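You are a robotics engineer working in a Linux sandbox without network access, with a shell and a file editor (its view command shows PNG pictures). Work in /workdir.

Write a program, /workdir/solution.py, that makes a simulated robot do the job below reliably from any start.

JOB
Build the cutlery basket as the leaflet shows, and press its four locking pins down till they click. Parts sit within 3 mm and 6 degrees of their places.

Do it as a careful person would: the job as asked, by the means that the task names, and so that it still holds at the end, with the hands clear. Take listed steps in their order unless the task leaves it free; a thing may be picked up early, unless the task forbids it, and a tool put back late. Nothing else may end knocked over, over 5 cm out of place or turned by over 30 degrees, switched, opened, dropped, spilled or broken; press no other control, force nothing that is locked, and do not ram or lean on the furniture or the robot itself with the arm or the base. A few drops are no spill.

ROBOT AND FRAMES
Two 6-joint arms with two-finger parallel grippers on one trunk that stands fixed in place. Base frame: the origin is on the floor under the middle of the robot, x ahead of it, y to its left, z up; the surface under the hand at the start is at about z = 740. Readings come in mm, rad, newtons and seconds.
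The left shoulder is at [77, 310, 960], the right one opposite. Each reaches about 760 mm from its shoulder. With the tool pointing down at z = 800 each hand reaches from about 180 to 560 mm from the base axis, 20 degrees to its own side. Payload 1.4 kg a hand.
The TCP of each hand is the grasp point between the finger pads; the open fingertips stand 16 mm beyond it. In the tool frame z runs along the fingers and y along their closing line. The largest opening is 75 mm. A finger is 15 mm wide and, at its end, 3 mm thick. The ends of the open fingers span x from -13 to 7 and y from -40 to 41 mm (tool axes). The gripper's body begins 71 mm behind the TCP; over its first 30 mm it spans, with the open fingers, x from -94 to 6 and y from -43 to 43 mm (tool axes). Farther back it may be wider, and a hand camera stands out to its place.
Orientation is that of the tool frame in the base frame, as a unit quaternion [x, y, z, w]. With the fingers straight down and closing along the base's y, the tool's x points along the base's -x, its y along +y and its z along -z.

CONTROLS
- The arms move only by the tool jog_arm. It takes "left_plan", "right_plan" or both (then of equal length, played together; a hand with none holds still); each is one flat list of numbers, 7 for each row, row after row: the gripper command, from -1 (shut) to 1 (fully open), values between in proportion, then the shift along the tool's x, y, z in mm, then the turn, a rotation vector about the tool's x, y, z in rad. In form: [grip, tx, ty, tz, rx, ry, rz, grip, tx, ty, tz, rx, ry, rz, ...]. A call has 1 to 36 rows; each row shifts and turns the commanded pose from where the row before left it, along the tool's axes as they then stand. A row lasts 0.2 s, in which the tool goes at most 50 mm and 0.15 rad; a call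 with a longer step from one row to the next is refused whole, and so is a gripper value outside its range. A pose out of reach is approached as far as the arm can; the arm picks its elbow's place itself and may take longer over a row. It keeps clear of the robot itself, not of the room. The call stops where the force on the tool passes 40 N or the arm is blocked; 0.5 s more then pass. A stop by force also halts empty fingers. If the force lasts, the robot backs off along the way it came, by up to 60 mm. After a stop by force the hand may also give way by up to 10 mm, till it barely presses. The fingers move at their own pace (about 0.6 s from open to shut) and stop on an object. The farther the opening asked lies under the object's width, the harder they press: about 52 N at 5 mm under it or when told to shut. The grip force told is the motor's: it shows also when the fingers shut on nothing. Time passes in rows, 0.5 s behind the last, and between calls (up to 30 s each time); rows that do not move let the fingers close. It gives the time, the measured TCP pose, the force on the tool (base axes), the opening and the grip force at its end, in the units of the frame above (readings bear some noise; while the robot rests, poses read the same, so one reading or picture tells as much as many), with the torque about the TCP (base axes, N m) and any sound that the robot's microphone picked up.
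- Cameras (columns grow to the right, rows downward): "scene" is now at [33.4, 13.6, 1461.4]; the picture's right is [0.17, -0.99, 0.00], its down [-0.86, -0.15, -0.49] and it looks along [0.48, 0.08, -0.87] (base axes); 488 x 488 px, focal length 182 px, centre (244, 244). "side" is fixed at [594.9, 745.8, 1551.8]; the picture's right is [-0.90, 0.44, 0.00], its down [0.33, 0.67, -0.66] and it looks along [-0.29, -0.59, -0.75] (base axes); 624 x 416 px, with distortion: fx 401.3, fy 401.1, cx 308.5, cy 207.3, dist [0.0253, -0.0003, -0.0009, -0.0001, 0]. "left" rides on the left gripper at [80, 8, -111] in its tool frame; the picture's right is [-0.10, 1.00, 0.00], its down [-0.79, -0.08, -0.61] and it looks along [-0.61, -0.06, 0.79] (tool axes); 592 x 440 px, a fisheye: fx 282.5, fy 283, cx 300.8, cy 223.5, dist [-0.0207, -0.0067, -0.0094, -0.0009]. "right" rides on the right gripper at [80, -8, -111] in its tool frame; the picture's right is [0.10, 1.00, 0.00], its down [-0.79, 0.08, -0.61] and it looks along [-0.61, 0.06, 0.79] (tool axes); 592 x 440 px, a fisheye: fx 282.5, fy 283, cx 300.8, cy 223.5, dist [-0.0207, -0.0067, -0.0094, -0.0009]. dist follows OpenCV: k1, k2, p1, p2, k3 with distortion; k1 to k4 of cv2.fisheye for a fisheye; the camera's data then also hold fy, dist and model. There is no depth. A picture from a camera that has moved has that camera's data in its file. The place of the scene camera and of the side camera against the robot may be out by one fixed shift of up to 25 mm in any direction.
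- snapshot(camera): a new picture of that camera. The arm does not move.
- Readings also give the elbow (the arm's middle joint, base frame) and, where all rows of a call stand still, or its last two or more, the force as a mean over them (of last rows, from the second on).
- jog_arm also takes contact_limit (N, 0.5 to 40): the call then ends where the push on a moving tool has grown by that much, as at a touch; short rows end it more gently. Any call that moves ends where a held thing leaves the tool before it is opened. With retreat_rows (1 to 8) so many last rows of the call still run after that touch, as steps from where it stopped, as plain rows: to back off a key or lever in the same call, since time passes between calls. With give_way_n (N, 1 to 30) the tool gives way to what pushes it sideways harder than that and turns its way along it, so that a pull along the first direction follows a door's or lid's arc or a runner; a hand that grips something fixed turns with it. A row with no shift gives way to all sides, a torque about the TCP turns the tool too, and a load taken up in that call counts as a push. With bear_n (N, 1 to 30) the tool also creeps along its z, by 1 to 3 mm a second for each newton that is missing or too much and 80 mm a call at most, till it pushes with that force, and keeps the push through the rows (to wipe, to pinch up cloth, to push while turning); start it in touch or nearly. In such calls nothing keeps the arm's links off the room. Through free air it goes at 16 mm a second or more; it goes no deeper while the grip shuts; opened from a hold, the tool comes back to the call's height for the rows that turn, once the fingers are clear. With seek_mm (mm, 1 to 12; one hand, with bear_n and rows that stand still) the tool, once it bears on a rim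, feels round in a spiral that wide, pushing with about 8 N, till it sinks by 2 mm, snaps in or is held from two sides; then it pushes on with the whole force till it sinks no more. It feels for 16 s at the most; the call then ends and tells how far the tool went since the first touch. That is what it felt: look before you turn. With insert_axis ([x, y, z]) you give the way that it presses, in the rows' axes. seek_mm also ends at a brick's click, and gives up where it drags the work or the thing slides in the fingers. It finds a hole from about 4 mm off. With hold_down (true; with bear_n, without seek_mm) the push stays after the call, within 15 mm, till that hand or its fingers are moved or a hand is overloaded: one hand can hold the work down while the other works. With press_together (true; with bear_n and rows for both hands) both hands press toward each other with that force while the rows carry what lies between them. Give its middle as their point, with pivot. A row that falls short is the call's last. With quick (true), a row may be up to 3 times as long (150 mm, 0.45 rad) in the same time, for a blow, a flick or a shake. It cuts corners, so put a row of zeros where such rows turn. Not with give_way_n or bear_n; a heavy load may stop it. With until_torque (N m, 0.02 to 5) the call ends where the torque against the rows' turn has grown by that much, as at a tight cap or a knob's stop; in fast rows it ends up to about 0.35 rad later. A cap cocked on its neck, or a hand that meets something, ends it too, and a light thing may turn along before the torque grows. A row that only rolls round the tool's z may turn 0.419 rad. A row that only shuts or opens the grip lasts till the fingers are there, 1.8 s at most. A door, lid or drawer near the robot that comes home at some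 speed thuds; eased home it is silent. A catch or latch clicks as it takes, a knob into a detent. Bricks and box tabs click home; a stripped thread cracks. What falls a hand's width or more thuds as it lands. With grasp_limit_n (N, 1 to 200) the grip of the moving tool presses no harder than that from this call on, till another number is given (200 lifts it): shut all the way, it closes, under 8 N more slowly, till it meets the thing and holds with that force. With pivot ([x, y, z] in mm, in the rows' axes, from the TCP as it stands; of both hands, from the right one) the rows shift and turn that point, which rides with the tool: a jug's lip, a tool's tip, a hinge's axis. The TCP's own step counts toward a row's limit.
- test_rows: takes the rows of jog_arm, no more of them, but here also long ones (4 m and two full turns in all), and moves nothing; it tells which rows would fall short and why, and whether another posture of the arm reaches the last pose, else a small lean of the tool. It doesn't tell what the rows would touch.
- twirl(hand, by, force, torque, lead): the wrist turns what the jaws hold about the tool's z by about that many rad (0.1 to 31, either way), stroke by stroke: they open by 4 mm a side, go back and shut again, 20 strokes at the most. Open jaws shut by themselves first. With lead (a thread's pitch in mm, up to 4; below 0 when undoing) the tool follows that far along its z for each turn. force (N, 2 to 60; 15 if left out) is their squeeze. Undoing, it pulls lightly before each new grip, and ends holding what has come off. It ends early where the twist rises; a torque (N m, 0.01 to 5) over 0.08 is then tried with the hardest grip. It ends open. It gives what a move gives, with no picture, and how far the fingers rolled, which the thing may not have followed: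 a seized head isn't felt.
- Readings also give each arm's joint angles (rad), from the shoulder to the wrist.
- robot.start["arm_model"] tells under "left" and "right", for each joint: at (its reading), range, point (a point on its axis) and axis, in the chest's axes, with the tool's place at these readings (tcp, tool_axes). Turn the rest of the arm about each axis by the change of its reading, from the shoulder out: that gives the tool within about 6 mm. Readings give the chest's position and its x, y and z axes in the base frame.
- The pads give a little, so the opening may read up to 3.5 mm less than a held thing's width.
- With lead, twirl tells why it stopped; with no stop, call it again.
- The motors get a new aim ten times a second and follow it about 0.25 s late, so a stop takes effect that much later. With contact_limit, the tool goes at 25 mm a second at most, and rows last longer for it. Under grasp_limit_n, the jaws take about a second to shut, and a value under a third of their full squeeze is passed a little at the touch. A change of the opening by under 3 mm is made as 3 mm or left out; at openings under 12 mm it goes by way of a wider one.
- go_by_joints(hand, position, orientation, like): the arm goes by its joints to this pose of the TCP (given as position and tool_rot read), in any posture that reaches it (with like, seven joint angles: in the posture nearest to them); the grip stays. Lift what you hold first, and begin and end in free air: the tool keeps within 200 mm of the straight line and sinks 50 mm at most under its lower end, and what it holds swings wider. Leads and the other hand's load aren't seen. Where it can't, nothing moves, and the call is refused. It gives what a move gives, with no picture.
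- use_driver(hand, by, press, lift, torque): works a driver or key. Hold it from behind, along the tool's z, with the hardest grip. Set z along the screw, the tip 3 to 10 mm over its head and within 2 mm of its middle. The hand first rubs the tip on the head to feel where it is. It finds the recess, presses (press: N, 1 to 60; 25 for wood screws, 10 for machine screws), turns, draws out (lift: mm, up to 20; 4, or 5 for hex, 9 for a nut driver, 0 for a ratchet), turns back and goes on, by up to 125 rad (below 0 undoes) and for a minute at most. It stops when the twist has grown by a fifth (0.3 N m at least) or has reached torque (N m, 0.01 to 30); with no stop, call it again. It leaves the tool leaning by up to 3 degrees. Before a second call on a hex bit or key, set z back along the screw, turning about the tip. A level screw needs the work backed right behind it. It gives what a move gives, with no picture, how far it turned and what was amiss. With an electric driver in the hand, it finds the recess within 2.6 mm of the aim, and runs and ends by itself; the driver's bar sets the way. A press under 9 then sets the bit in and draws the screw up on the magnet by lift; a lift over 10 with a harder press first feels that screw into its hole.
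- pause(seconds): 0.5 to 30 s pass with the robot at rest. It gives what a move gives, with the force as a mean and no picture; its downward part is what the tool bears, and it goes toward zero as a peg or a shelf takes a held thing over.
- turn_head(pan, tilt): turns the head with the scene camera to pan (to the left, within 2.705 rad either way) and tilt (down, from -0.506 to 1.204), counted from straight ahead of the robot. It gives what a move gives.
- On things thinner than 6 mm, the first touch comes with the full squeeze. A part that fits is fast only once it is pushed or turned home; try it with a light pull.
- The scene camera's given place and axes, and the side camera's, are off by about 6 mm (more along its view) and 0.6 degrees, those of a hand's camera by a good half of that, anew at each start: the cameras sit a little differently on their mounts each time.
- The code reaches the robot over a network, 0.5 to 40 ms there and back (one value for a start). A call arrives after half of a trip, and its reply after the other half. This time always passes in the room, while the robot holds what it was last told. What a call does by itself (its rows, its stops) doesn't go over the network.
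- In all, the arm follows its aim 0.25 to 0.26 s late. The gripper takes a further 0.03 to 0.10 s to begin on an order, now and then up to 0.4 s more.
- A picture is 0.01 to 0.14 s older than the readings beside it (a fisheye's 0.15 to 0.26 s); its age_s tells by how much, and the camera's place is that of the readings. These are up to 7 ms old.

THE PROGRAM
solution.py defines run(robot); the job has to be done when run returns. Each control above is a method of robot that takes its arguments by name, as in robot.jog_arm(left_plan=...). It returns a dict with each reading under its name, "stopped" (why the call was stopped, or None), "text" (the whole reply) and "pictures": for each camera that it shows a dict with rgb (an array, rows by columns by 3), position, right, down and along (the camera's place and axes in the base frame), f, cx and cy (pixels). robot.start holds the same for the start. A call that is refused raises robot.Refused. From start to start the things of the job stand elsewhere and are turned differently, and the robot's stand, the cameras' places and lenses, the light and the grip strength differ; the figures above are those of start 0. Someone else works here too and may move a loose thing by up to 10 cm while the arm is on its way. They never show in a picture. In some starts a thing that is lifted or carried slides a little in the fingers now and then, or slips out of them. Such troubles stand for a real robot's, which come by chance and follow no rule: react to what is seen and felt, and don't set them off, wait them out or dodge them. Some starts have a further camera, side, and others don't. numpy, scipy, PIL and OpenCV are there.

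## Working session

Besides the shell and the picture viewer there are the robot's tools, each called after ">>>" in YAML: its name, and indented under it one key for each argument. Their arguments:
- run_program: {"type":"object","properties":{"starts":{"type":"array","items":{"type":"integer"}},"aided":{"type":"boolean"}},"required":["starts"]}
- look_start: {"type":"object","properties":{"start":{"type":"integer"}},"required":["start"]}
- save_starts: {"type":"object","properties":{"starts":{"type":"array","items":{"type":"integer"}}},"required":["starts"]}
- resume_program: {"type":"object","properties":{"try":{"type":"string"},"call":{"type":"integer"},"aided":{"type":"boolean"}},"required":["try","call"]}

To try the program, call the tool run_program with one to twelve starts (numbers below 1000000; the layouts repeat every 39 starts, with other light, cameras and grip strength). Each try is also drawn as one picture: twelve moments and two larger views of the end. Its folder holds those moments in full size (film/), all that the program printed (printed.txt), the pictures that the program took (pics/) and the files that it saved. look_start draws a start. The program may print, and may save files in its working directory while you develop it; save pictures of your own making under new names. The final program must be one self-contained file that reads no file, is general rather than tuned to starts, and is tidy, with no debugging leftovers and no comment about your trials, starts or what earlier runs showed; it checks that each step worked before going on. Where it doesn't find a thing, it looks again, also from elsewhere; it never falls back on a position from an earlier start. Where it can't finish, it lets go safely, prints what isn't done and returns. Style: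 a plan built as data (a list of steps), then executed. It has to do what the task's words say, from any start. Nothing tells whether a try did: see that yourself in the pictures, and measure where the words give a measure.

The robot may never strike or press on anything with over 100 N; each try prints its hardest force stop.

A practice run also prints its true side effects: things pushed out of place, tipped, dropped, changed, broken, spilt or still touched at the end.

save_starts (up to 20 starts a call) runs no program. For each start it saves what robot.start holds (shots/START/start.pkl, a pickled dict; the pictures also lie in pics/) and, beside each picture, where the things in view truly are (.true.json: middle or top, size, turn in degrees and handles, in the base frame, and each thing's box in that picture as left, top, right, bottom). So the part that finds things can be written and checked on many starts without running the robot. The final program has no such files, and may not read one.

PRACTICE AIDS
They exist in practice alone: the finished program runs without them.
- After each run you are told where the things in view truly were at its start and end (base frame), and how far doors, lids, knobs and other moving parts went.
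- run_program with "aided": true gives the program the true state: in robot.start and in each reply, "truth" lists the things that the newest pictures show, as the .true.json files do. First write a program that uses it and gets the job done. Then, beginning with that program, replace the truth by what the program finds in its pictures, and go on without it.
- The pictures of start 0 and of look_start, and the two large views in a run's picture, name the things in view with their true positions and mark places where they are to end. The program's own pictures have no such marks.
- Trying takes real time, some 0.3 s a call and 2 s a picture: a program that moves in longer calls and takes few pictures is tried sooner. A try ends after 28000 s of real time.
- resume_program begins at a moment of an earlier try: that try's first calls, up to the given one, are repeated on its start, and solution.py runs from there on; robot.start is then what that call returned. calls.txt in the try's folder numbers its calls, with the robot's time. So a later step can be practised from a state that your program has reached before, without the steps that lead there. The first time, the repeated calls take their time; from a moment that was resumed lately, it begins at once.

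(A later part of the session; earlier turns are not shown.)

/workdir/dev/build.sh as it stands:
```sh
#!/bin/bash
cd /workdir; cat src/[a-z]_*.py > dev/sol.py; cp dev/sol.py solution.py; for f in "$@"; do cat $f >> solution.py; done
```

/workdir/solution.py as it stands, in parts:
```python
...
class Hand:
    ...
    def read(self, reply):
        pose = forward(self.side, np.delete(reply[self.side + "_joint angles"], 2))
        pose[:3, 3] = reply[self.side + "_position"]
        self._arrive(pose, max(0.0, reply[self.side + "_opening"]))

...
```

```bash
cd /workdir/runs; grep -B8 -A3 "TEXT stopped" 025_start82/log.txt | cut -c1-220;  grep -B8 -A3 "TEXT stopped" 025_start89/log.txt | cut -c1-220; cat ../dev/log.py | head -150
```

```text
[1347|784]   v334/341 l ba:169/0.64 pi*:31/0.58(1.2) sh:22/0.39! po:24/0.33! rel [ 3.7 -3.8 63.9] sd [0.3 0.3 0.3] in [69.7 -0.3 60.6] t-e [ 0.   0.2 -1.3] tilt 1
[1348|785]   push 0 [450.8 175.7 853.3] F [ 0.9  0.9 -0.8]
[1351|787]   push 3 [452.2 173.9 836.6] F [2.6 2.5 0.1]
[1351|788]   v335/342 r ba:46/0.70(2.1) pi*:45/0.74 le:83/0.81(1.6) rel [ 3.2 -3.4 47.8] sd [0.7 0.7 0.3] in [69.9 -0.3 60.5] t-e [ 0.  -0.3 -0.4] tilt 0
[1351|789]   v336/343 l ba:147/0.61 pi*:19/0.48! po:29/0.27! rel [ 3.4 -3.6 47.9] sd [0.7 0.7 0.3] in [69.9 -0.3 60.5] t-e [ 0.1 -0.1 -0.4] tilt 0
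[1352|790]   push 0 [451.1 176.5 836.9] F [ 0.3 -0.3 -1. ]
[1355|792]   push 6 [453.7 176.7 829. ] F [1.7 2.2 3.8]
[1358|793]   TEXT stops so far: 1
[1358|793]   TEXT stopped in row 7 (right hand): the arm was blocked; the commanded pose is now the measured one
[1359|794]   grip 40 40.0
[1361|795] PRINT Setback: the right arm was stopped in row 7 (right hand): the arm was blocked; the commanded pose is now the measured one
[1362|796]   grip 40 40.0
[880|520]   v217 l ba:131/0.58 pi*:29/0.68 rel [ 3.  -1.9 57.2] sd [0.4 0.4 0.3] in [74.8 -0.3 50.3] t-e [-0.9 -0.1 -1.7] tilt 2
[882|521]   push 0 [543.5 133.6 846.7] F [-1.  -0.4 -0.6]
[885|523]   push 3 [543.1 132.6 841.1] F [ 1.9  1.3 -1.2]
[885|524]   v218 r pi*:44/0.70 rel [ 2.8 -2.7 52.1] sd [0.7 0.7 0.3] in [74.8 -0.3 50.5] t-e [-0.5  0.3 -1.6] tilt 1
[885|525]   v219 l ba:122/0.59 pi*:24/0.52 rel [ 1.7 -1.6 51.9] sd [0.4 0.4 0.3] in [74.3 -0.3 51.3] t-e [-1.3 -0.8 -1.5] tilt 1
[887|526]   push 0 [543.5 134.8 841.7] F [ 0.9  0.4 -1.3]
[890|528]   push 6 [545.5 135.2 826.5] F [-0.5 -1.   7.1]
[893|529]   TEXT stops so far: 1
[893|529]   TEXT stopped in row 7 (right hand): the arm was blocked; the commanded pose is now the measured one
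[894|530]   grip 40 39.5
[896|531] PRINT Setback: the right arm was stopped in row 7 (right hand): the arm was blocked; the commanded pose is now the measured one
[897|532]   grip 40 39.5


# ---- dev logging
import pickle,time,traceback,sys
np.set_printoptions(precision=1,suppress=True,linewidth=220)
_F=open('log.txt','w',buffering=1); _S={'t':0,'n':0,'call':0}
def log(*a): print(f"[{_S['t']:.0f}|{_S['call']}]",*a,file=_F)
def _draw(view,w,gamma=.7):
    im=(255*(np.clip(view.rgb[...,::-1],0,255)/255)**gamma).astype('u1').copy()
    for t in w.things:
        if t.fit is None or not t.fit.points or t.lost: continue
        px=view.outline(t.shape,t.pose,w.solids([t,view.hand]),view.free)[0]
        col=(0,255,0) if t.fit.used else (255,0,255)
        for p in px: im[int(p[1]+.5),int(p[0]+.5)]=col
    return im
def _wrap(cls,name,after=None,before=None):
    f=getattr(cls,name)
    def g(s,*a,**k):
        if before: before(s,*a,**k)
        r=f(s,*a,**k)
        if after: after(s,r,*a,**k)
        return r
    setattr(cls,name,g)
class Spy:
    def __init__(s,r): s.r=r; s.start=r.start; s.Refused=r.Refused
    def __getattr__(s,n):
        def f(**k):
            _S['call']+=1
            r=getattr(s.r,n)(**k); _S['t']=r.get('t',_S['t']); _S['truth']=r.get('truth',_S.get('truth'))
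            if n!='snapshot':
                for l in r['text'].split('\n'):
                    if l.strip() and not l.startswith(('t:','left_','right_','chest','head pan','left joints allow','right joints allow')) and (l not in _S.setdefault('seen',set()) or 'heard' in l or 'stopped' in l):
                        _S['seen'].add(l); log('  TEXT',l[:200])
            else:
                _S['pics']=_S.get('pics',0)+1
                for t in r.get('truth') or []:
                    o=_S.setdefault('tr',{}).setdefault(t['name'],[]); c=np.array(t['centre'])
                    if ('tray' in t['name'] or 'basket' in t['name']) and o and norm(o[-1]-c)>2.5: log('  TRUEMOVE',t['name'],o[-1],c)
                    if not o or norm(o[-1]-c)>2.5: o.append(c)
            return r
        return f
def _tag(t): return t.kind.split()[0][:2]+('T' if 'tray' in t.kind else '')
def _look(s,v,arm,*a):
    _S['n']+=1; cv2.imwrite(f"v{_S['n']:03d}.jpg",_draw(v,s.world),[1,88])
    log(f"  v{_S['n']}{'' if _S['pics']==_S['n'] else '/'+str(_S['pics'])} {arm.side[0]}",' '.join(f"{_tag(t)}{'*' if t.hand else ''}:{t.fit.points}/{t.fit.support:.2f}{'' if t.fit.used else '!'}"+(f"({norm(t.fit.step[:3]):.1f})" if t.fit.used and norm(t.fit.step[:3])>1 else '') for t in s.world.things if t.fit and (t is _S.get('thing') or t.fit.points>20 and (t.kind=='basket' or not t.fit.used or norm(t.fit.step[:3])>1.5))),_S.get('focus',str)())
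_wrap(Worker,'look',_look)
def _run(A,r,goal,points,beyond=0):
    m=A.miss(raised(goal,-beyond),points); log('  run',beyond,m[0],m[-1] if len(m)>1 else '')
_wrap(Arm,'run_in',_run)
_wrap(Arm,'push',lambda A,r,f,p,**k: log('  push',f,apply(A.tool(),p),'F',np.array(A.reply[A.side+'_contact_force'])))
_wrap(Arm,'grip',lambda A,r,g: log('  grip',g,round(A.opening,1)))
def _true(s,t):
    tr=_S.get('truth') or []; ref=s.basket if norm(t.place-s.basket.place)<230 and t is not s.basket else s.rail_tray
    b=[x for x in tr if x['name'].endswith(ref.kind)]; c=[x for x in tr if x['name'].endswith(t.kind)]
    if not b or not c: return ''
    mid={'post':0,'pin':49,'rail':7,'basket':35}.get(t.kind,38); est=apply(t.pose,mid*Z)-apply(ref.pose,(35 if ref is s.basket else 22)*Z)
    c=min(c,key=lambda x:norm(np.array(x['centre'])-b[0]['centre']-est))
    return f"t-e {np.array(c['centre'])-b[0]['centre']-est} tilt {c['tilt']}"
def _take(s,e):
    T=e.thing.pose@e.turn@e.grip; log('TAKE',e.thing.kind,e.arm.side,f'cost {e.cost:.1f} at',e.thing.place,'tool z',T[:3,2].round(2).tolist(),'phi',round(np.degrees(np.arctan2(-e.grip[0,2],-e.grip[2,2]))),'grip',e.grip[:3,3],e.gap,'q',e.arm.joints_for(T)[0])
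    _S['thing']=e.thing; _S['focus']=lambda:_true(s,e.thing)
_wrap(Worker,'take',None,_take)
def _focus(s,t,seat):
    def focus():
        p=seat.misfit(t)
        return f"rel {p[0]}{p[-1] if len(p)>1 else ''} sd {s.world.doubt(t,seat.base,HANDLING[t.kind].points)} {('in '+str(t.own_pose[:3,3])) if t.hand else ''} {_true(s,t)}" if abs(p[:,:2]).max()<30 else ''
    _S['thing']=t; _S['focus']=focus
def _fit(s,arm,t,seat,gap):
    log('FIT',t.kind,'seat',seat.pose[:3,3],seat.base and seat.base.kind); _focus(s,t,seat)
_wrap(Worker,'fit_in',None,_fit)
def _press(s,t,seat,end,f):
    log('PRESS',t.kind,t.place,round(seat.misfit(t)[end,2],1)); _focus(s,t,seat)
_wrap(Worker,'press_stance',lambda s,r,*a: log('  stance',r[0].side,r[1][:3,2].round(2).tolist()))
_wrap(Worker,'press',None,_press)
_wrap(Job,'find_again',lambda s,r,t: log('FOUND',t.kind,t.place),lambda s,t: log('SEEK',t.kind,t.place))
_wrap(Job,'search',lambda s,r,k,*a: log('POSTS',[(p.place.round().tolist(),round(np.degrees(np.arccos(abs(p.pose[2,2]))))) for p in s.world.of(k)]))
def _logged(name,show):
    f=globals()[name]
    def g(*a,**k):
        r=f(*a,**k); show(r,*a); return r
    globals()[name]=g
for _k,_n in (('post','find_posts'),('pin','find_pins')):
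    _logged(_n,lambda r,*a: log('  loose',[(round(float(x),2),p[:3,3].round().tolist()) for x,p in r[:5]])); FINDERS[_k]=globals()[_n]
_logged('find_flat',lambda r,*a: log('  flat',[(round(float(x),2),p[:3,3].round().tolist(),p[2,:3].round(2).tolist()) for x,p in r[:3]]))
for _k in FACES: FINDERS[_k]=find_flat
_wrap(Worker,'pass_on',lambda s,r,*a: log('  passed'),lambda s,arm,t,seat,gap: log('PASS',t.kind,arm.side,seat.pose[:3,3]))
_logged('sweep',lambda r,w,v,t,seat,reach: log('  sweep',t.kind,reach,r,t.place,round(w.backing(v,[t]),2)))
_wrap(World,'reconsider',lambda w,r,v,t,*a: log('  RECON',t.kind,t.place-_S['was']) if norm(t.place-_S['was'])>2 else 0,lambda w,v,t,*a: _S.update(was=t.place.copy()))
_logged('discover',lambda r,w,v,t: log('  discover',t.kind,r,t.place))
_try=try_shape
def try_shape(views,shape,guess,sig,others):
    r=_try(views,shape,guess,sig,others)
    if sys._getframe(1).f_code.co_name=='count_posts': log('  rack',round(r[0],2),r[1][:3,3]-guess[:3,3])
    return r
_print=print
def print(*a,**k):
    if not k: log('PRINT',*a)
    _print(*a,**k)
_run_plan=run
def run(robot):
    t0=time.time()
    try: _run_plan(Spy(robot))
    except Exception as e:
        log(traceback.format_exc()); print(repr(e))
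    print(_S['t'],_S['n'],round(time.time()-t0))
class _Pk(pickle.Pickler):
    def persistent_id(s,o):
        if isinstance(o,type) and globals().get(o.__name__) is o: return 'c:'+o.__name__
        if type(o) in (Spy,View): return 'n:'
        if type(o) is dict and 'pictures' in o: return 'n:'
        if type(o) is Shape:
            for k,v in SHAPES.items():
                if o is v: return 's:'+k
def _dump(s):
    try:
        _S['dumps']=_S.get('dumps',0)+1; _Pk(open(f"job{_S['call']}.pkl",'wb')).dump(s)
    except Exception as e: log('nodump',repr(e))
_wrap(Job,'recover',None,_dump)
```

```bash
cd /workdir/runs; awk -F'[][|]' '$2>=389 && $2<=470' 025_start82/log.txt | cut -c1-200 | head -70
```

```text
[389|159]   v58/63 r ba:200/0.48(1.2) lo:50/0.19! po:74/0.36! rel [-1.2 -3.6 -3.1] sd [2.4 1.5 2.3]  t-e [-0.4  4.1 -2.8] tilt 116
[389|159] TAKE post right cost 9.0 at [ 510.2 -164.   767.2] tool z [0.04, -0.39, -0.92] phi 40 grip [ 2.8  0.  24.1] 42 q [0.4 1.1 1.  1.2 2.  1.9]
[395|161]   v59/64 r ba:60/0.74(1.9) ra:272/0.76(1.9) po:43/0.47! t-e [-0.5  4.2 -2.9] tilt 116
[398|162]   run 0 [ 0.2 -1.3  1. ] 
[398|164]   v60/66 r ba:67/0.61 po:45/0.50(1.1) t-e [-0.3  2.9 -2.1] tilt 116
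[402|165]   run 22 [-1.8  0.9 -1.7] 
[404|166]   grip 0 20.2
[406|167] FIT post seat [ 515.3 -212.   783.4] rail tray
[415|170]   RECON post [ 2.9 -9.   1.5]
[415|170]   v61/67 r ra:278/0.83(1.8) po*:38/0.67 rel [  3.  -10.3  48.9] sd [0.6 0.5 0.7] in [-0.1  0.4 26.2] t-e [-1.9  3.5  1.2] tilt 170
[418|171]   run 0 [-0.3 -0.3 -0.5] 
[418|172]   v62/68 r po*:38/0.58 rel [-0.2 -0.1 26.2] sd [0.5 0.4 0.6] in [-0.2  0.5 26.3] t-e [-1.1  3.5  1.8] tilt 169
[421|173]   run 8 [-1.2  1.3 -6.4] 
[423|174]   push 3 [ 516.4 -213.1  759.2] F [-0.6  0.   5.9]
[423|175]   v63/69 r po*:38/0.60 rel [ 1.1 -1.8 11.8] sd [0.5 0.6 0.6] in [-0.1  0.6 26.2] t-e [-1.9  3.6  1.3] tilt 170
[427|177]   run 0 [-0.4 -1.1 -0.5] 
[427|178]   v64/70 r po*:38/0.63(1.0) rel [ 0.   0.5 24.9] sd [0.5 0.8 1. ] in [-0.4  0.6 27.1] t-e [-1.9  3.7  2.2] tilt 168
[430|179]   run 0 [0.3 0.8 1.1] 
[430|180]   v65/71 r po*:39/0.59 rel [-0.4 -0.9 17.6] sd [0.5 0.6 0.7] in [-0.4  0.6 27.1] t-e [-1.9  3.6  2.4] tilt 167
[432|181]   run 0 [ 0.4 -0.2 -0.9] 
[432|182]   v66/72 r po*:39/0.60 rel [-0.9  0.2 19. ] sd [0.4 0.5 0.6] in [-0.5  0.6 27.2] t-e [-1.5  4.4  2. ] tilt 167
[440|184]   v67/73 l ba:223/0.67(2.6) po*:16/0.66 rel [ 0.   0.6 18.6] sd [0.4 0.6 0.4] in [-0.5  0.5 27.3] t-e [-2.   3.9  2.4] tilt 168
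[443|185]   run 8 [-0.9  1.1 -5.6] 
[445|186]   push 3 [ 516.4 -213.   758.3] F [-0.4 -0.8  5.8]
[445|187]   v68/74 r po*:39/0.59 rel [ 0.9 -1.5 10.7] sd [0.4 0.6 0.6] in [-0.6  0.5 27.3] t-e [-1.7  4.4  2.4] tilt 169
[445|188]   v69/75 l ba:224/0.64 po*:6/0.86! rel [ 0.9 -1.5 10.7] sd [0.4 0.6 0.6] in [-0.6  0.5 27.4] t-e [-1.7  4.3  2.4] tilt 169
[447|190]   v70/76 l ba:224/0.65 po*:19/0.56(1.7) rel [-4.1  3.3 21.9] sd [0.8 1.7 0.9] in [-1.9  0.5 28.2] t-e [-1.5  3.   3.1] tilt 167
[449|191]   run 0 [-1.   0.  -0.4] 
[449|192]   v71/77 r po*:39/0.58 rel [ 1.9 -0.9 26.1] sd [0.4 0.8 0.6] in [-1.2  0.5 28.2] t-e [-1.8  3.1  3.9] tilt 168
[449|193]   v72/78 l ba:224/0.66 po*:19/0.51! rel [ 1.9 -0.8 26.1] sd [0.4 0.8 0.6] in [-1.2  0.5 28.2] t-e [-1.8  3.1  3.9] tilt 168
[452|194]   run 0 [3.7 0.5 2.8] 
[452|195]   v73/79 r po*:39/0.54 rel [-2.1 -0.3 16.8] sd [0.4 0.6 0.6] in [-1.2  0.5 28.2] t-e [-2.3  2.8  2.2] tilt 168
[452|196]   v74/80 l ba:224/0.65 po*:16/0.80 rel [-2.1 -0.2 17.2] sd [0.4 0.6 0.4] in [-1.1  0.5 27.8] t-e [-2.3  2.8  1.8] tilt 168
[454|197]   run 0 [0.5 0.7 0.6] 
[454|198]   v75/81 r po*:39/0.57 rel [ 0.1 -1.1 21.5] sd [0.3 0.5 0.4] in [-1.   0.5 27.7] t-e [-1.5  3.3  2.5] tilt 168
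[454|199]   v76/82 l ba:224/0.66 po*:17/0.62 rel [ 0.2 -0.9 21.5] sd [0.3 0.5 0.3] in [-1.   0.5 27.7] t-e [-1.5  3.2  2.6] tilt 168
[463|201]   v77/83 l ba:238/0.58(2.5) po*:30/0.48(1.6) rel [ 0.4  1.2 21. ] sd [0.4 0.5 0.3] in [-1.2  0.4 27.6] t-e [-1.4  2.4  2. ] tilt 168
[466|202]   run 8 [-3.4 -0.9 -5.3] 
[468|203]   push 3 [ 520.  -211.8  758.2] F [-0.6 -0.5  4.8]
[468|204]   v78/84 r ra:241/0.79(1.5) po*:39/0.54 rel [ 4.6 -1.2 10.4] sd [0.3 0.6 0.5] in [-1.   0.4 27.5] t-e [-1.2  3.7  2.6] tilt 169
[468|205]   v79/85 l ba:240/0.58 po*:23/0.37! rel [ 4.6 -1.2 10.4] sd [0.3 0.6 0.5] in [-1.   0.4 27.5] t-e [-1.2  3.7  2.7] tilt 169
[470|207]   v80/86 l ba:240/0.58 po*:29/0.67(1.4) rel [-2.5  5.7 25.7] sd [0.8 0.9 0.6] in [-2.4  0.3 24.2] t-e [-1.8 -0.2 -0.7] tilt 168
```

```bash
cd /workdir/runs; grep -E "PRINT|TAKE|FIT|PASS|TRUEMOVE|POSTS" 025_start84/log.txt | cut -c1-200 | head -24
```

```text
[98|38] POSTS [([368.0, -331.0, 784.0], 0), ([276.0, -248.0, 788.0], 0), ([554.0, -197.0, 778.0], 0), ([649.0, -245.0, 767.0], 52)]
[98|38] TAKE post right cost 2.2 at [ 276.2 -248.2  787.8] tool z [0.0, 0.0, -1.0] phi 0 grip [-3.  0. 12.] 42 q [ 0.4  0.2  2.4  0.6  1.6 -0.7]
[135|45] FIT post seat [ 419.4 -331.7  783.9] rail tray
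[157|61] TAKE post right cost 2.6 at [ 553.8 -196.5  776.6] tool z [0.27, 0.07, -0.96] phi -15 grip [-3.4  0.  11.2] 42 q [ 0.2  1.   1.1  0.8  1.6 -0.1]
[172|68] FIT post seat [ 468.3 -331.9  783.9] rail tray
[195|84] TAKE post right cost 15.6 at [ 648.3 -244.1  766.3] tool z [0.51, 0.05, -0.86] phi -80 grip [-12.3   0.    9.1] 42 q [0.1 1.2 0.8 0.6 1.6 0.1]
[223|91] FIT post seat [ 368.9 -276.3  765.1] rail tray
[246|106] TAKE post right cost 5.8 at [ 365.5 -283.   766.8] tool z [0.01, -0.31, -0.95] phi -40 grip [-7.4  0.  14.2] 42 q [ 0.4  0.6  2.   0.6  1.9 -1.2]
[263|114] FIT post seat [ 518.4 -332.7  783.6] rail tray
[412|229] PRINT Setback: the post won't go in
[414|232] FIT post seat [ 519.  -332.7  784.4] rail tray
[446|251] TAKE basket right cost 1.9 at [469.8 -45.  740.7] tool z [0.26, 0.02, -0.97] phi -15 grip [ -38.4 -100.7   58.7] 36 q [0.4 0.6 1.7 0.6 1.6 0.3]
[474|264]   TRUEMOVE cutlery basket [466. -46. 775.] [395. -30. 788.]
[480|268]   TRUEMOVE cutlery basket [395. -30. 788.] [406. -17. 775.]
[480|268] TAKE long divider left cost 1.6 at [446.6 231.6 744.3] tool z [0.26, -0.01, -0.97] phi -15 grip [-4.5  0.  59. ] 24.0 q [0.2 0.6 1.8 0.6 1.6 0.1]
[500|276] FIT long divider seat [409.7  17.4 744.4] basket
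[532|301] TAKE long divider left cost 2.0 at [444.  185.7 744.9] tool z [0.26, -0.02, -0.97] phi -15 grip [-28.5   0.   59. ] 24.0 q [0.3 0.5 1.9 0.6 1.6 0.3]
[550|309] FIT long divider seat [409.5 -49.6 744.2] basket
[589|340] TAKE short divider left cost 3.2 at [453.4 320.4 745. ] tool z [0.5, -0.04, -0.86] phi -30 grip [-5.6  0.  57.7] 24.0 q [-0.1  0.4  2.1  0.1  1.5 -0.1]
[609|348] FIT short divider seat [476.6 -16.5 744.5] basket
[651|379] TAKE short divider left cost 2.6 at [450.6 274.8 745.4] tool z [0.26, -0.02, -0.97] phi -15 grip [-16.5   0.   59. ] 24.0 q [0.1 0.6 1.8 0.5 1.6 0. ]
[675|387] FIT short divider seat [410.2 -17.  744.7] basket
[712|415] TAKE short divider left cost 2.5 at [456.7 364.7 745.4] tool z [0.26, -0.02, -0.97] phi -15 grip [-16.5   0.   59. ] 24.0 q [-0.2  0.6  1.8  0.6  1.5 -0.2]
[732|423] FIT short divider seat [342.5 -16.8 745. ] basket
```

```bash
cd /workdir/runs/025_start82; cat ../../dev/mont.py; python3 ../../dev/mont.py /tmp/m.png 3 1 v060.jpg v061.jpg v063.jpg v067.jpg v077.jpg v080.jpg
```

```text
import cv2,numpy as np,sys
def mont(ims,cols,out,scale=1,labels=None):
    ims=[cv2.imread(i) if isinstance(i,str) else i for i in ims]
    if scale!=1: ims=[cv2.resize(i,None,fx=scale,fy=scale,interpolation=cv2.INTER_CUBIC if scale>1 else cv2.INTER_AREA) for i in ims]
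    h=max(i.shape[0] for i in ims); w=max(i.shape[1] for i in ims); rows=(len(ims)+cols-1)//cols
    o=np.zeros((h*rows,w*cols,3),np.uint8)
    for k,i in enumerate(ims):
        if i.ndim==2: i=cv2.cvtColor(i,cv2.COLOR_GRAY2BGR)
        y,x=k//cols*h,k%cols*w
        o[y:y+i.shape[0],x:x+i.shape[1]]=i
        if labels: cv2.putText(o,str(labels[k]),(x+3,y+14),0,0.5,(0,255,255),1)
    cv2.imwrite(out,o)
if __name__=='__main__':
    mont(sys.argv[4:],int(sys.argv[2]),sys.argv[1],float(sys.argv[3]),[a.split('/')[-1][:-4] for a in sys.argv[4:]])
```

View /tmp/m.png

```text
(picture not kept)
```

```bash
cd /workdir/runs; awk -F'[][|]' '$2>=246 && $2<=446' 025_start84/log.txt | grep -v "   run " | cut -c1-200 | head -90
```

```text
[246|106]   v38 r ba:298/0.48 lo:66/0.31! sh:25/0.23! po:76/0.50(2.8) rel [-2.9 -0.6 -4.6] sd [1.  0.8 1.1]  t-e [ 2.4  5.5 -1.1] tilt 63
[246|106] TAKE post right cost 5.8 at [ 365.5 -283.   766.8] tool z [0.01, -0.31, -0.95] phi -40 grip [-7.4  0.  14.2] 42 q [ 0.4  0.6  2.   0.6  1.9 -1.2]
[252|108]   v39 r ba:129/0.61(2.4) po:70/0.47! t-e [ 2.4  5.5 -1.1] tilt 63
[255|111]   v40/41 r ba:64/0.61(2.7) po:70/0.45! t-e [ 2.4  5.5 -1.1] tilt 63
[261|113]   grip 0 21.8
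[263|114] FIT post seat [ 518.4 -332.7  783.6] rail tray
[270|116]   RECON post [ 6.7 -4.1  5.7]
[270|116]   v41/42 r ba:31/0.74(2.7) po*:46/0.71 rel [ 3.1 -1.4 54.7] sd [0.4 0.3 0.3] in [-5.3 -0.1 15.8] t-e [-3.7  1.2 -0.3] tilt 6
[273|118]   v42/43 r po*:43/0.73 rel [-2.3 -1.8 25.2] sd [0.4 0.2 0.2] in [-5.  -0.1 15.5] t-e [-2.7  0.9 -0.1] tilt 1
[276|120]   v43/44 r po*:46/0.77 rel [ 0.9 -0.7 21.3] sd [0.3 0.2 0.2] in [-4.9 -0.1 15.4] t-e [-2.5  0.9 -0.2] tilt 1
[278|122]   v44/45 r po*:48/0.76 rel [-1.2 -1.  18. ] sd [0.3 0.2 0.1] in [-4.8 -0.1 15.3] t-e [-2.5  1.  -0. ] tilt 1
[281|124]   v45/46 r po*:46/0.79 rel [ 0.6 -0.3 18.9] sd [0.2 0.2 0.1] in [-4.7 -0.1 15.2] t-e [-2.2  1.4 -0.9] tilt 1
[286|126]   push 3 [ 521.8 -333.1  760. ] F [-1.1  1.   8.5]
[286|127]   v46/47 r po*:45/0.78 rel [ 3.4 -0.7 12.9] sd [0.4 0.3 0.2] in [-4.7 -0.1 14.7] t-e [-1.6  0.2 -0.9] tilt 3
[290|130]   v47/48 r po*:49/0.77 rel [ 0.8  0.1 26.8] sd [0.5 0.3 0.3] in [-4.4 -0.1 14.8] t-e [-1.6  0.3 -0.8] tilt 1
[293|132]   v48/49 r po*:47/0.75 rel [ 1.   0.5 18.5] sd [0.3 0.2 0.2] in [-4.4 -0.1 15. ] t-e [-1.7  0.6 -0.6] tilt 2
[295|134]   v49/50 r po*:48/0.71 rel [-0.8 -0.6 18.7] sd [0.3 0.2 0.1] in [-4.5 -0.1 15. ] t-e [-2.   0.6  0.3] tilt 2
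[298|136]   v50/51 r po*:46/0.67 rel [-0.1 -0.8 18.4] sd [0.3 0.2 0.1] in [-4.5 -0.1 14.9] t-e [-2.1  0.9 -0.5] tilt 2
[305|138]   v51/52 l ba:137/0.77(1.5) ra:261/0.76(4.4) raT:147/0.79(1.6) po*:35/0.68 rel [-1.6 -0.5 16.9] sd [0.3 0.4 0.2] in [-4.4 -0.1 14.7] t-e [-1.7  0.6  0.1] tilt 2
[310|140]   push 3 [ 520.3 -333.9  760. ] F [-2.6  1.   9.3]
[310|141]   v52/53 r po*:48/0.69 rel [ 2.4 -1.1 13. ] sd [0.4 0.3 0.2] in [-4.8 -0.1 14.2] t-e [-2.1  0.7 -1. ] tilt 2
[310|142]   v53/54 l ba:137/0.75 po*:33/0.69 rel [ 2.4 -1.  12.8] sd [0.3 0.2 0.2] in [-4.7 -0.1 14.2] t-e [-2.1  0.8 -0.9] tilt 2
[312|144]   v54/55 l ba:137/0.75 po*:36/0.70(2.4) rel [-0.2  0.5 27.5] sd [0.6 0.7 0.6] in [-2.8 -0.1 14. ] t-e [-1.3  0.1 -1.5] tilt 2
[315|146]   v55/56 r po*:47/0.73 rel [ 2.1 -0.4 26.9] sd [0.4 0.3 0.3] in [-3.6 -0.1 14.2] t-e [-1.1  0.1  0.1] tilt 1
[315|147]   v56/57 l ba:137/0.75 po*:35/0.63 rel [ 2.3 -0.5 26.8] sd [0.3 0.3 0.2] in [-3.5 -0.1 14.2] t-e [-1.   0.1 -0.9] tilt 1
[318|149]   v57/58 r po*:49/0.71 rel [ 2.8 -0.  19.1] sd [0.3 0.2 0.2] in [-3.7 -0.1 14.3] t-e [-0.6  0.6 -0.1] tilt 1
[318|150]   v58/59 l ba:137/0.75 po*:33/0.81 rel [ 2.8 -0.  19.2] sd [0.2 0.2 0.2] in [-3.7 -0.1 14.2] t-e [-0.5  0.6 -0.2] tilt 1
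[321|152]   v59/60 r po*:49/0.71 rel [ 0.3 -1.5 18.8] sd [0.2 0.2 0.1] in [-3.8 -0.1 14.2] t-e [-1.1 -0.1  0.2] tilt 1
[321|153]   v60/61 l ba:137/0.75 po*:35/0.62 rel [ 0.3 -1.5 18.8] sd [0.2 0.2 0.1] in [-3.8 -0.2 14.2] t-e [-1.1 -0.2  0.1] tilt 1
[324|155]   v61/62 r po*:49/0.69 rel [ 1.7  1.3 20. ] sd [0.2 0.2 0.1] in [-3.8 -0.1 14.2] t-e [-1.5  0.2 -0. ] tilt 1
[324|156]   v62/63 l ba:137/0.75 po*:34/0.71 rel [ 1.8  1.3 20.1] sd [0.2 0.2 0.1] in [-3.8 -0.1 14.2] t-e [-1.5  0.2 -0.1] tilt 1
[327|158]   v63/64 r po*:49/0.68 rel [ 1.4 -0.1 18.4] sd [0.2 0.2 0.1] in [-3.8 -0.1 14.2] t-e [-1.1  0.4 -0.4] tilt 1
[327|159]   v64/65 l ba:137/0.75 po*:34/0.75 rel [ 1.4 -0.1 18.4] sd [0.2 0.1 0.1] in [-3.8 -0.2 14.2] t-e [-1.1  0.3 -0.4] tilt 1
[334|161]   v65/66 l ba:226/0.67(4.0) ra:187/0.86(2.5) po*:12/0.60 rel [ 0.7  0.7 17.9] sd [0.3 0.4 0.2] in [-3.8 -0.1 14.2] t-e [-1.4 -0.5 -0.9] tilt 1
[339|163]   push 3 [ 520.3 -333.2  758.4] F [-1.6  0.2  9.2]
[339|164]   v66/67 r po*:42/0.76 rel [ 2.1 -1.8 10.4] sd [0.4 0.3 0.2] in [-3.9 -0.1 14.4] t-e [-1.6  0.  -0.4] tilt 2
[339|165]   v67/68 l ba:226/0.70(1.4) po*:0/0.00! rel [ 2.1 -1.7 10.4] sd [0.4 0.3 0.2] in [-3.9 -0.1 14.4] t-e [-1.6 -0.1 -0.4] tilt 2
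[341|167]   v68/69 l ba:225/0.71 po*:12/0.60(1.5) rel [-0.  -0.8 29.3] sd [0.9 0.8 1.1] in [-3.8 -0.2 13.2] t-e [-0.7 -0.9 -2.3] tilt 2
[344|169]   v69/70 r po*:49/0.73(1.0) rel [ 0.4  1.4 24.8] sd [0.4 0.3 0.2] in [-3.3 -0.2 13.8] t-e [ 0.2 -0.3 -0.9] tilt 1
[344|170]   v70/71 l ba:223/0.70 po*:15/0.74 rel [ 0.4  1.4 24.8] sd [0.3 0.2 0.2] in [-3.2 -0.2 13.8] t-e [ 0.3 -0.4 -0.9] tilt 1
[347|172]   v71/72 r po*:47/0.71 rel [ 0.1  0.9 17.6] sd [0.3 0.2 0.2] in [-3.5 -0.2 14.2] t-e [-1.1 -0.5  0.4] tilt 0
[347|173]   v72/73 l ba:223/0.71 po*:15/0.67 rel [ 0.2  0.9 17.6] sd [0.3 0.2 0.2] in [-3.6 -0.2 14.2] t-e [-1.2 -0.5  0.4] tilt 0
[352|175]   push 3 [ 520.2 -332.5  759.6] F [0.  0.4 7.1]
[352|176]   v73/74 r po*:42/0.75 rel [ 1.9 -0.7 12.7] sd [0.4 0.3 0.2] in [-4.2 -0.1 13.8] t-e [-1.1  0.1 -0.8] tilt 2
[352|177]   v74/75 l ba:222/0.71 po*:0/0.00! rel [ 1.9 -0.7 12.7] sd [0.4 0.3 0.2] in [-4.2 -0.1 13.8] t-e [-1.1  0.1 -0.8] tilt 2
[354|179]   v75/76 l ba:222/0.71 po*:11/0.53! rel [-0.2  0.2 28.5] sd [1.7 1.1 1.6] in [-4.2 -0.1 13.8] t-e [-1.3 -0.7 -2.6] tilt 2
[357|181]   v76/77 r po*:47/0.71 rel [-2.6 -0.7 24.9] sd [0.5 0.3 0.3] in [-4.3 -0.1 14.5] t-e [-0.6  0.1 -0.9] tilt 1
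[357|182]   v77/78 l ba:222/0.70 po*:14/0.62 rel [-2.6 -0.6 24.8] sd [0.4 0.3 0.3] in [-4.2 -0.1 14.5] t-e [-1.5  0.1 -0.8] tilt 1
[360|184]   v78/79 r po*:47/0.65 rel [-0.2 -1.4 20. ] sd [0.4 0.2 0.2] in [-4.3 -0.1 14.1] t-e [-0.5 -0.5 -1. ] tilt 2
[360|185]   v79/80 l ba:221/0.72 po*:0/0.00! rel [-0.2 -1.4 20. ] sd [0.4 0.2 0.2] in [-4.3 -0.1 14.1] t-e [-0.5 -0.5 -1. ] tilt 2
[365|187]   push 3 [ 520.5 -334.2  760.8] F [-2.   0.9  9.5]
[365|188]   v80/81 r po*:42/0.77(1.1) rel [ 2.6 -2.2 12.8] sd [0.5 0.3 0.3] in [-4.8 -0.1 15. ] t-e [-2.   0.7 -0.8] tilt 3
[365|189]   v81/82 l ba:220/0.70 po*:0/0.00! rel [ 2.6 -2.2 12.8] sd [0.5 0.3 0.3] in [-4.8 -0.1 15. ] t-e [-2.   0.7 -0.9] tilt 3
[367|191]   v82/83 l ba:221/0.69 po*:0/0.00! rel [ 2.2 -0.9 29.8] sd [1.8 1.1 1.6] in [-4.8 -0.1 15. ] t-e [-2.   0.7 -1.9] tilt 3
[370|193]   v83/84 r po*:48/0.78 rel [ 1.1  1.1 25. ] sd [0.5 0.3 0.2] in [-4.3 -0.1 14.9] t-e [-1.5 -0.1 -0.1] tilt 3
[370|194]   v84/85 l ba:222/0.70 po*:0/0.00! rel [ 1.1  1.1 25. ] sd [0.5 0.3 0.2] in [-4.3 -0.1 14.9] t-e [-1.5 -0.1 -1.1] tilt 3
[377|196]   v85/86 l ba:141/0.74(1.4) po*:35/0.59 rel [ 0.   1.3 23.8] sd [0.3 0.4 0.3] in [-4.2 -0.1 14.6] t-e [-1.2  0.5  0.1] tilt 3
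[382|198]   push 3 [ 520.6 -331.2  759.7] F [-2.3  0.8  8.6]
[382|199]   v86/87 r po*:38/0.70 rel [ 1.9  1.1 12.8] sd [0.5 0.3 0.2] in [-4.6 -0.1 13.9] t-e [-0.4 -0.6 -0.8] tilt 2
[382|200]   v87/88 l ba:141/0.74 po*:28/0.65 rel [ 2.1  1.  12.7] sd [0.3 0.3 0.2] in [-4.6 -0.1 14.1] t-e [-0.5 -0.5 -0.7] tilt 2
[384|202]   v88/89 l ba:141/0.72 po*:36/0.67(1.9) rel [-0.5  2.6 27.6] sd [0.5 0.7 0.4] in [-3.  -0.1 14.4] t-e [-1.2 -1.  -0.7] tilt 2
[387|204]   v89/90 r po*:47/0.69 rel [-2.2  0.5 26.4] sd [0.4 0.3 0.2] in [-3.4 -0.1 14.1] t-e [-0.5 -0.3 -0.5] tilt 1
[387|205]   v90/91 l ba:141/0.74 po*:36/0.69 rel [-1.8  0.4 26.5] sd [0.3 0.2 0.2] in [-3.5 -0.1 14.1] t-e [-0.6 -0.3 -0.6] tilt 1
[389|207]   v91/92 r po*:47/0.70 rel [-3.3  0.6 17.1] sd [0.3 0.2 0.2] in [-3.6 -0.1 14.3] t-e [-0.9 -0.1 -0.2] tilt 0
[389|208]   v92/93 l ba:141/0.75 po*:34/0.82 rel [-3.1  0.6 17.1] sd [0.2 0.2 0.2] in [-3.7 -0.1 14.3] t-e [-0.9 -0.1 -0.2] tilt 0
[392|210]   v93/94 r po*:47/0.73 rel [-0.6  0.2 20.5] sd [0.2 0.2 0.1] in [-3.7 -0.1 14.3] t-e [-0.9  0.2 -0.6] tilt 1
[392|211]   v94/95 l ba:141/0.75 po*:34/0.87 rel [-0.5  0.1 20.5] sd [0.2 0.2 0.1] in [-3.7 -0.1 14.2] t-e [-0.8  0.2 -0.6] tilt 1
[395|213]   v95/96 r po*:47/0.75 rel [-2.9 -0.1 18.7] sd [0.2 0.2 0.1] in [-3.8 -0.1 14.3] t-e [-0.8 -0.7  0.2] tilt 1
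[395|214]   v96/97 l ba:141/0.74 po*:35/0.80 rel [-2.9 -0.1 18.7] sd [0.2 0.2 0.1] in [-3.8 -0.1 14.2] t-e [-0.8 -0.6 -0.8] tilt 1
[400|216]   push 3 [ 520.1 -333.6  759.4] F [0.3 0.8 6.7]
[400|217]   v97/98 r po*:40/0.81 rel [ 1.9 -1.5 11.2] sd [0.4 0.3 0.2] in [-4.1 -0.1 14.6] t-e [-1.2  0.3 -0.3] tilt 2
[400|218]   v98/99 l ba:139/0.73 po*:26/0.70 rel [ 1.8 -1.4 11.2] sd [0.3 0.2 0.2] in [-4.1 -0.1 14.5] t-e [-1.1  0.3 -0.3] tilt 2
[402|220]   v99/100 l ba:139/0.72 po*:36/0.74(1.6) rel [-1.5 -0.4 28.2] sd [0.5 0.7 0.4] in [-2.8 -0.1 14.1] t-e [-0.2 -0.9 -1.3] tilt 1
[404|222]   v100/101 r po*:47/0.71 rel [ 2.2 -2.2 26.2] sd [0.4 0.3 0.3] in [-3.2 -0.1 13.9] t-e [-0.4 -0.6 -0.3] tilt 1
[404|223]   v101/102 l ba:139/0.74 po*:35/0.77 rel [ 2.5 -2.3 26.3] sd [0.3 0.2 0.2] in [-3.3 -0.1 14. ] t-e [-0.6 -0.5 -0.4] tilt 1
[410|225]   push 3 [ 526.  -336.2  761.7] F [-2.5  0.7  7.2]
[410|226]   v102/103 r po*:47/0.70 rel [ 8.1 -3.9 13.6] sd [0.4 0.3 0.3] in [-3.7 -0.1 14.3] t-e [-1.   0.  -0.7] tilt 2
[410|227]   v103/104 l ba:139/0.74 po*:33/0.67 rel [ 7.8 -3.7 13.8] sd [0.3 0.2 0.2] in [-3.7 -0.1 14. ] t-e [-0.7 -0.1 -0.9] tilt 2
[412|229]   v104/105 l ba:139/0.74 po*:36/0.75(1.9) rel [ 4.2 -2.1 27.5] sd [0.5 0.8 0.4] in [-2.2 -0.1 14.6] t-e [-0.6 -1.6 -0.6] tilt 1
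[412|229] PRINT Setback: the post won't go in
[414|231]   grip 75.0 74.9
[414|232] FIT post seat [ 519.  -332.7  784.4] rail tray
[425|235]   v105/106 r po*:48/0.63 rel [-3.2  1.5 46.4] sd [0.2 0.6 0.2] in [-4.4 -0.1 14.9] t-e [-0.4  0.6 -0.4] tilt 1
[428|237]   v106/107 r ra:144/0.82(1.5) po*:48/0.69 rel [-0.9  2.1 24.4] sd [0.2 0.5 0.2] in [-4.3 -0.1 14.8] t-e [-0.8  0.7 -0.5] tilt 3
[430|239]   v107/108 r po*:48/0.76 rel [-0.5  1.3 21.2] sd [0.2 0.4 0.1] in [-4.4 -0.1 14.9] t-e [-0.4  1.2 -0.2] tilt 3
[433|241]   v108/109 r po*:48/0.75 rel [-0.8 -0.7 19.1] sd [0.2 0.3 0.1] in [-4.5 -0.1 14.9] t-e [-0.9  1.1 -0.2] tilt 3
[438|243]   push 3 [ 517.4 -332.1  749.7] F [ 0.8 -1.1  2.1]
[438|244]   v109/110 r ra:141/0.76(1.7) po*:35/0.76 rel [-1.7  0.4  1.2] sd [0.2 0.6 0.2] in [-4.3 -0.1 14.7] t-e [-0.4  0.9 -0.3] tilt 4
[439|245]   push 3 [ 517.5 -331.8  749.7] F [ 0.6 -0.8  2.5]
[442|247]   push 6 [ 517.4 -332.   748.9] F [-2.   1.7  8.4]
```

```bash
cd /workdir; dev/build.sh dev/log.py; python3 -c "import ast;ast.parse(open('solution.py').read())"
```

```text
(no output)
```

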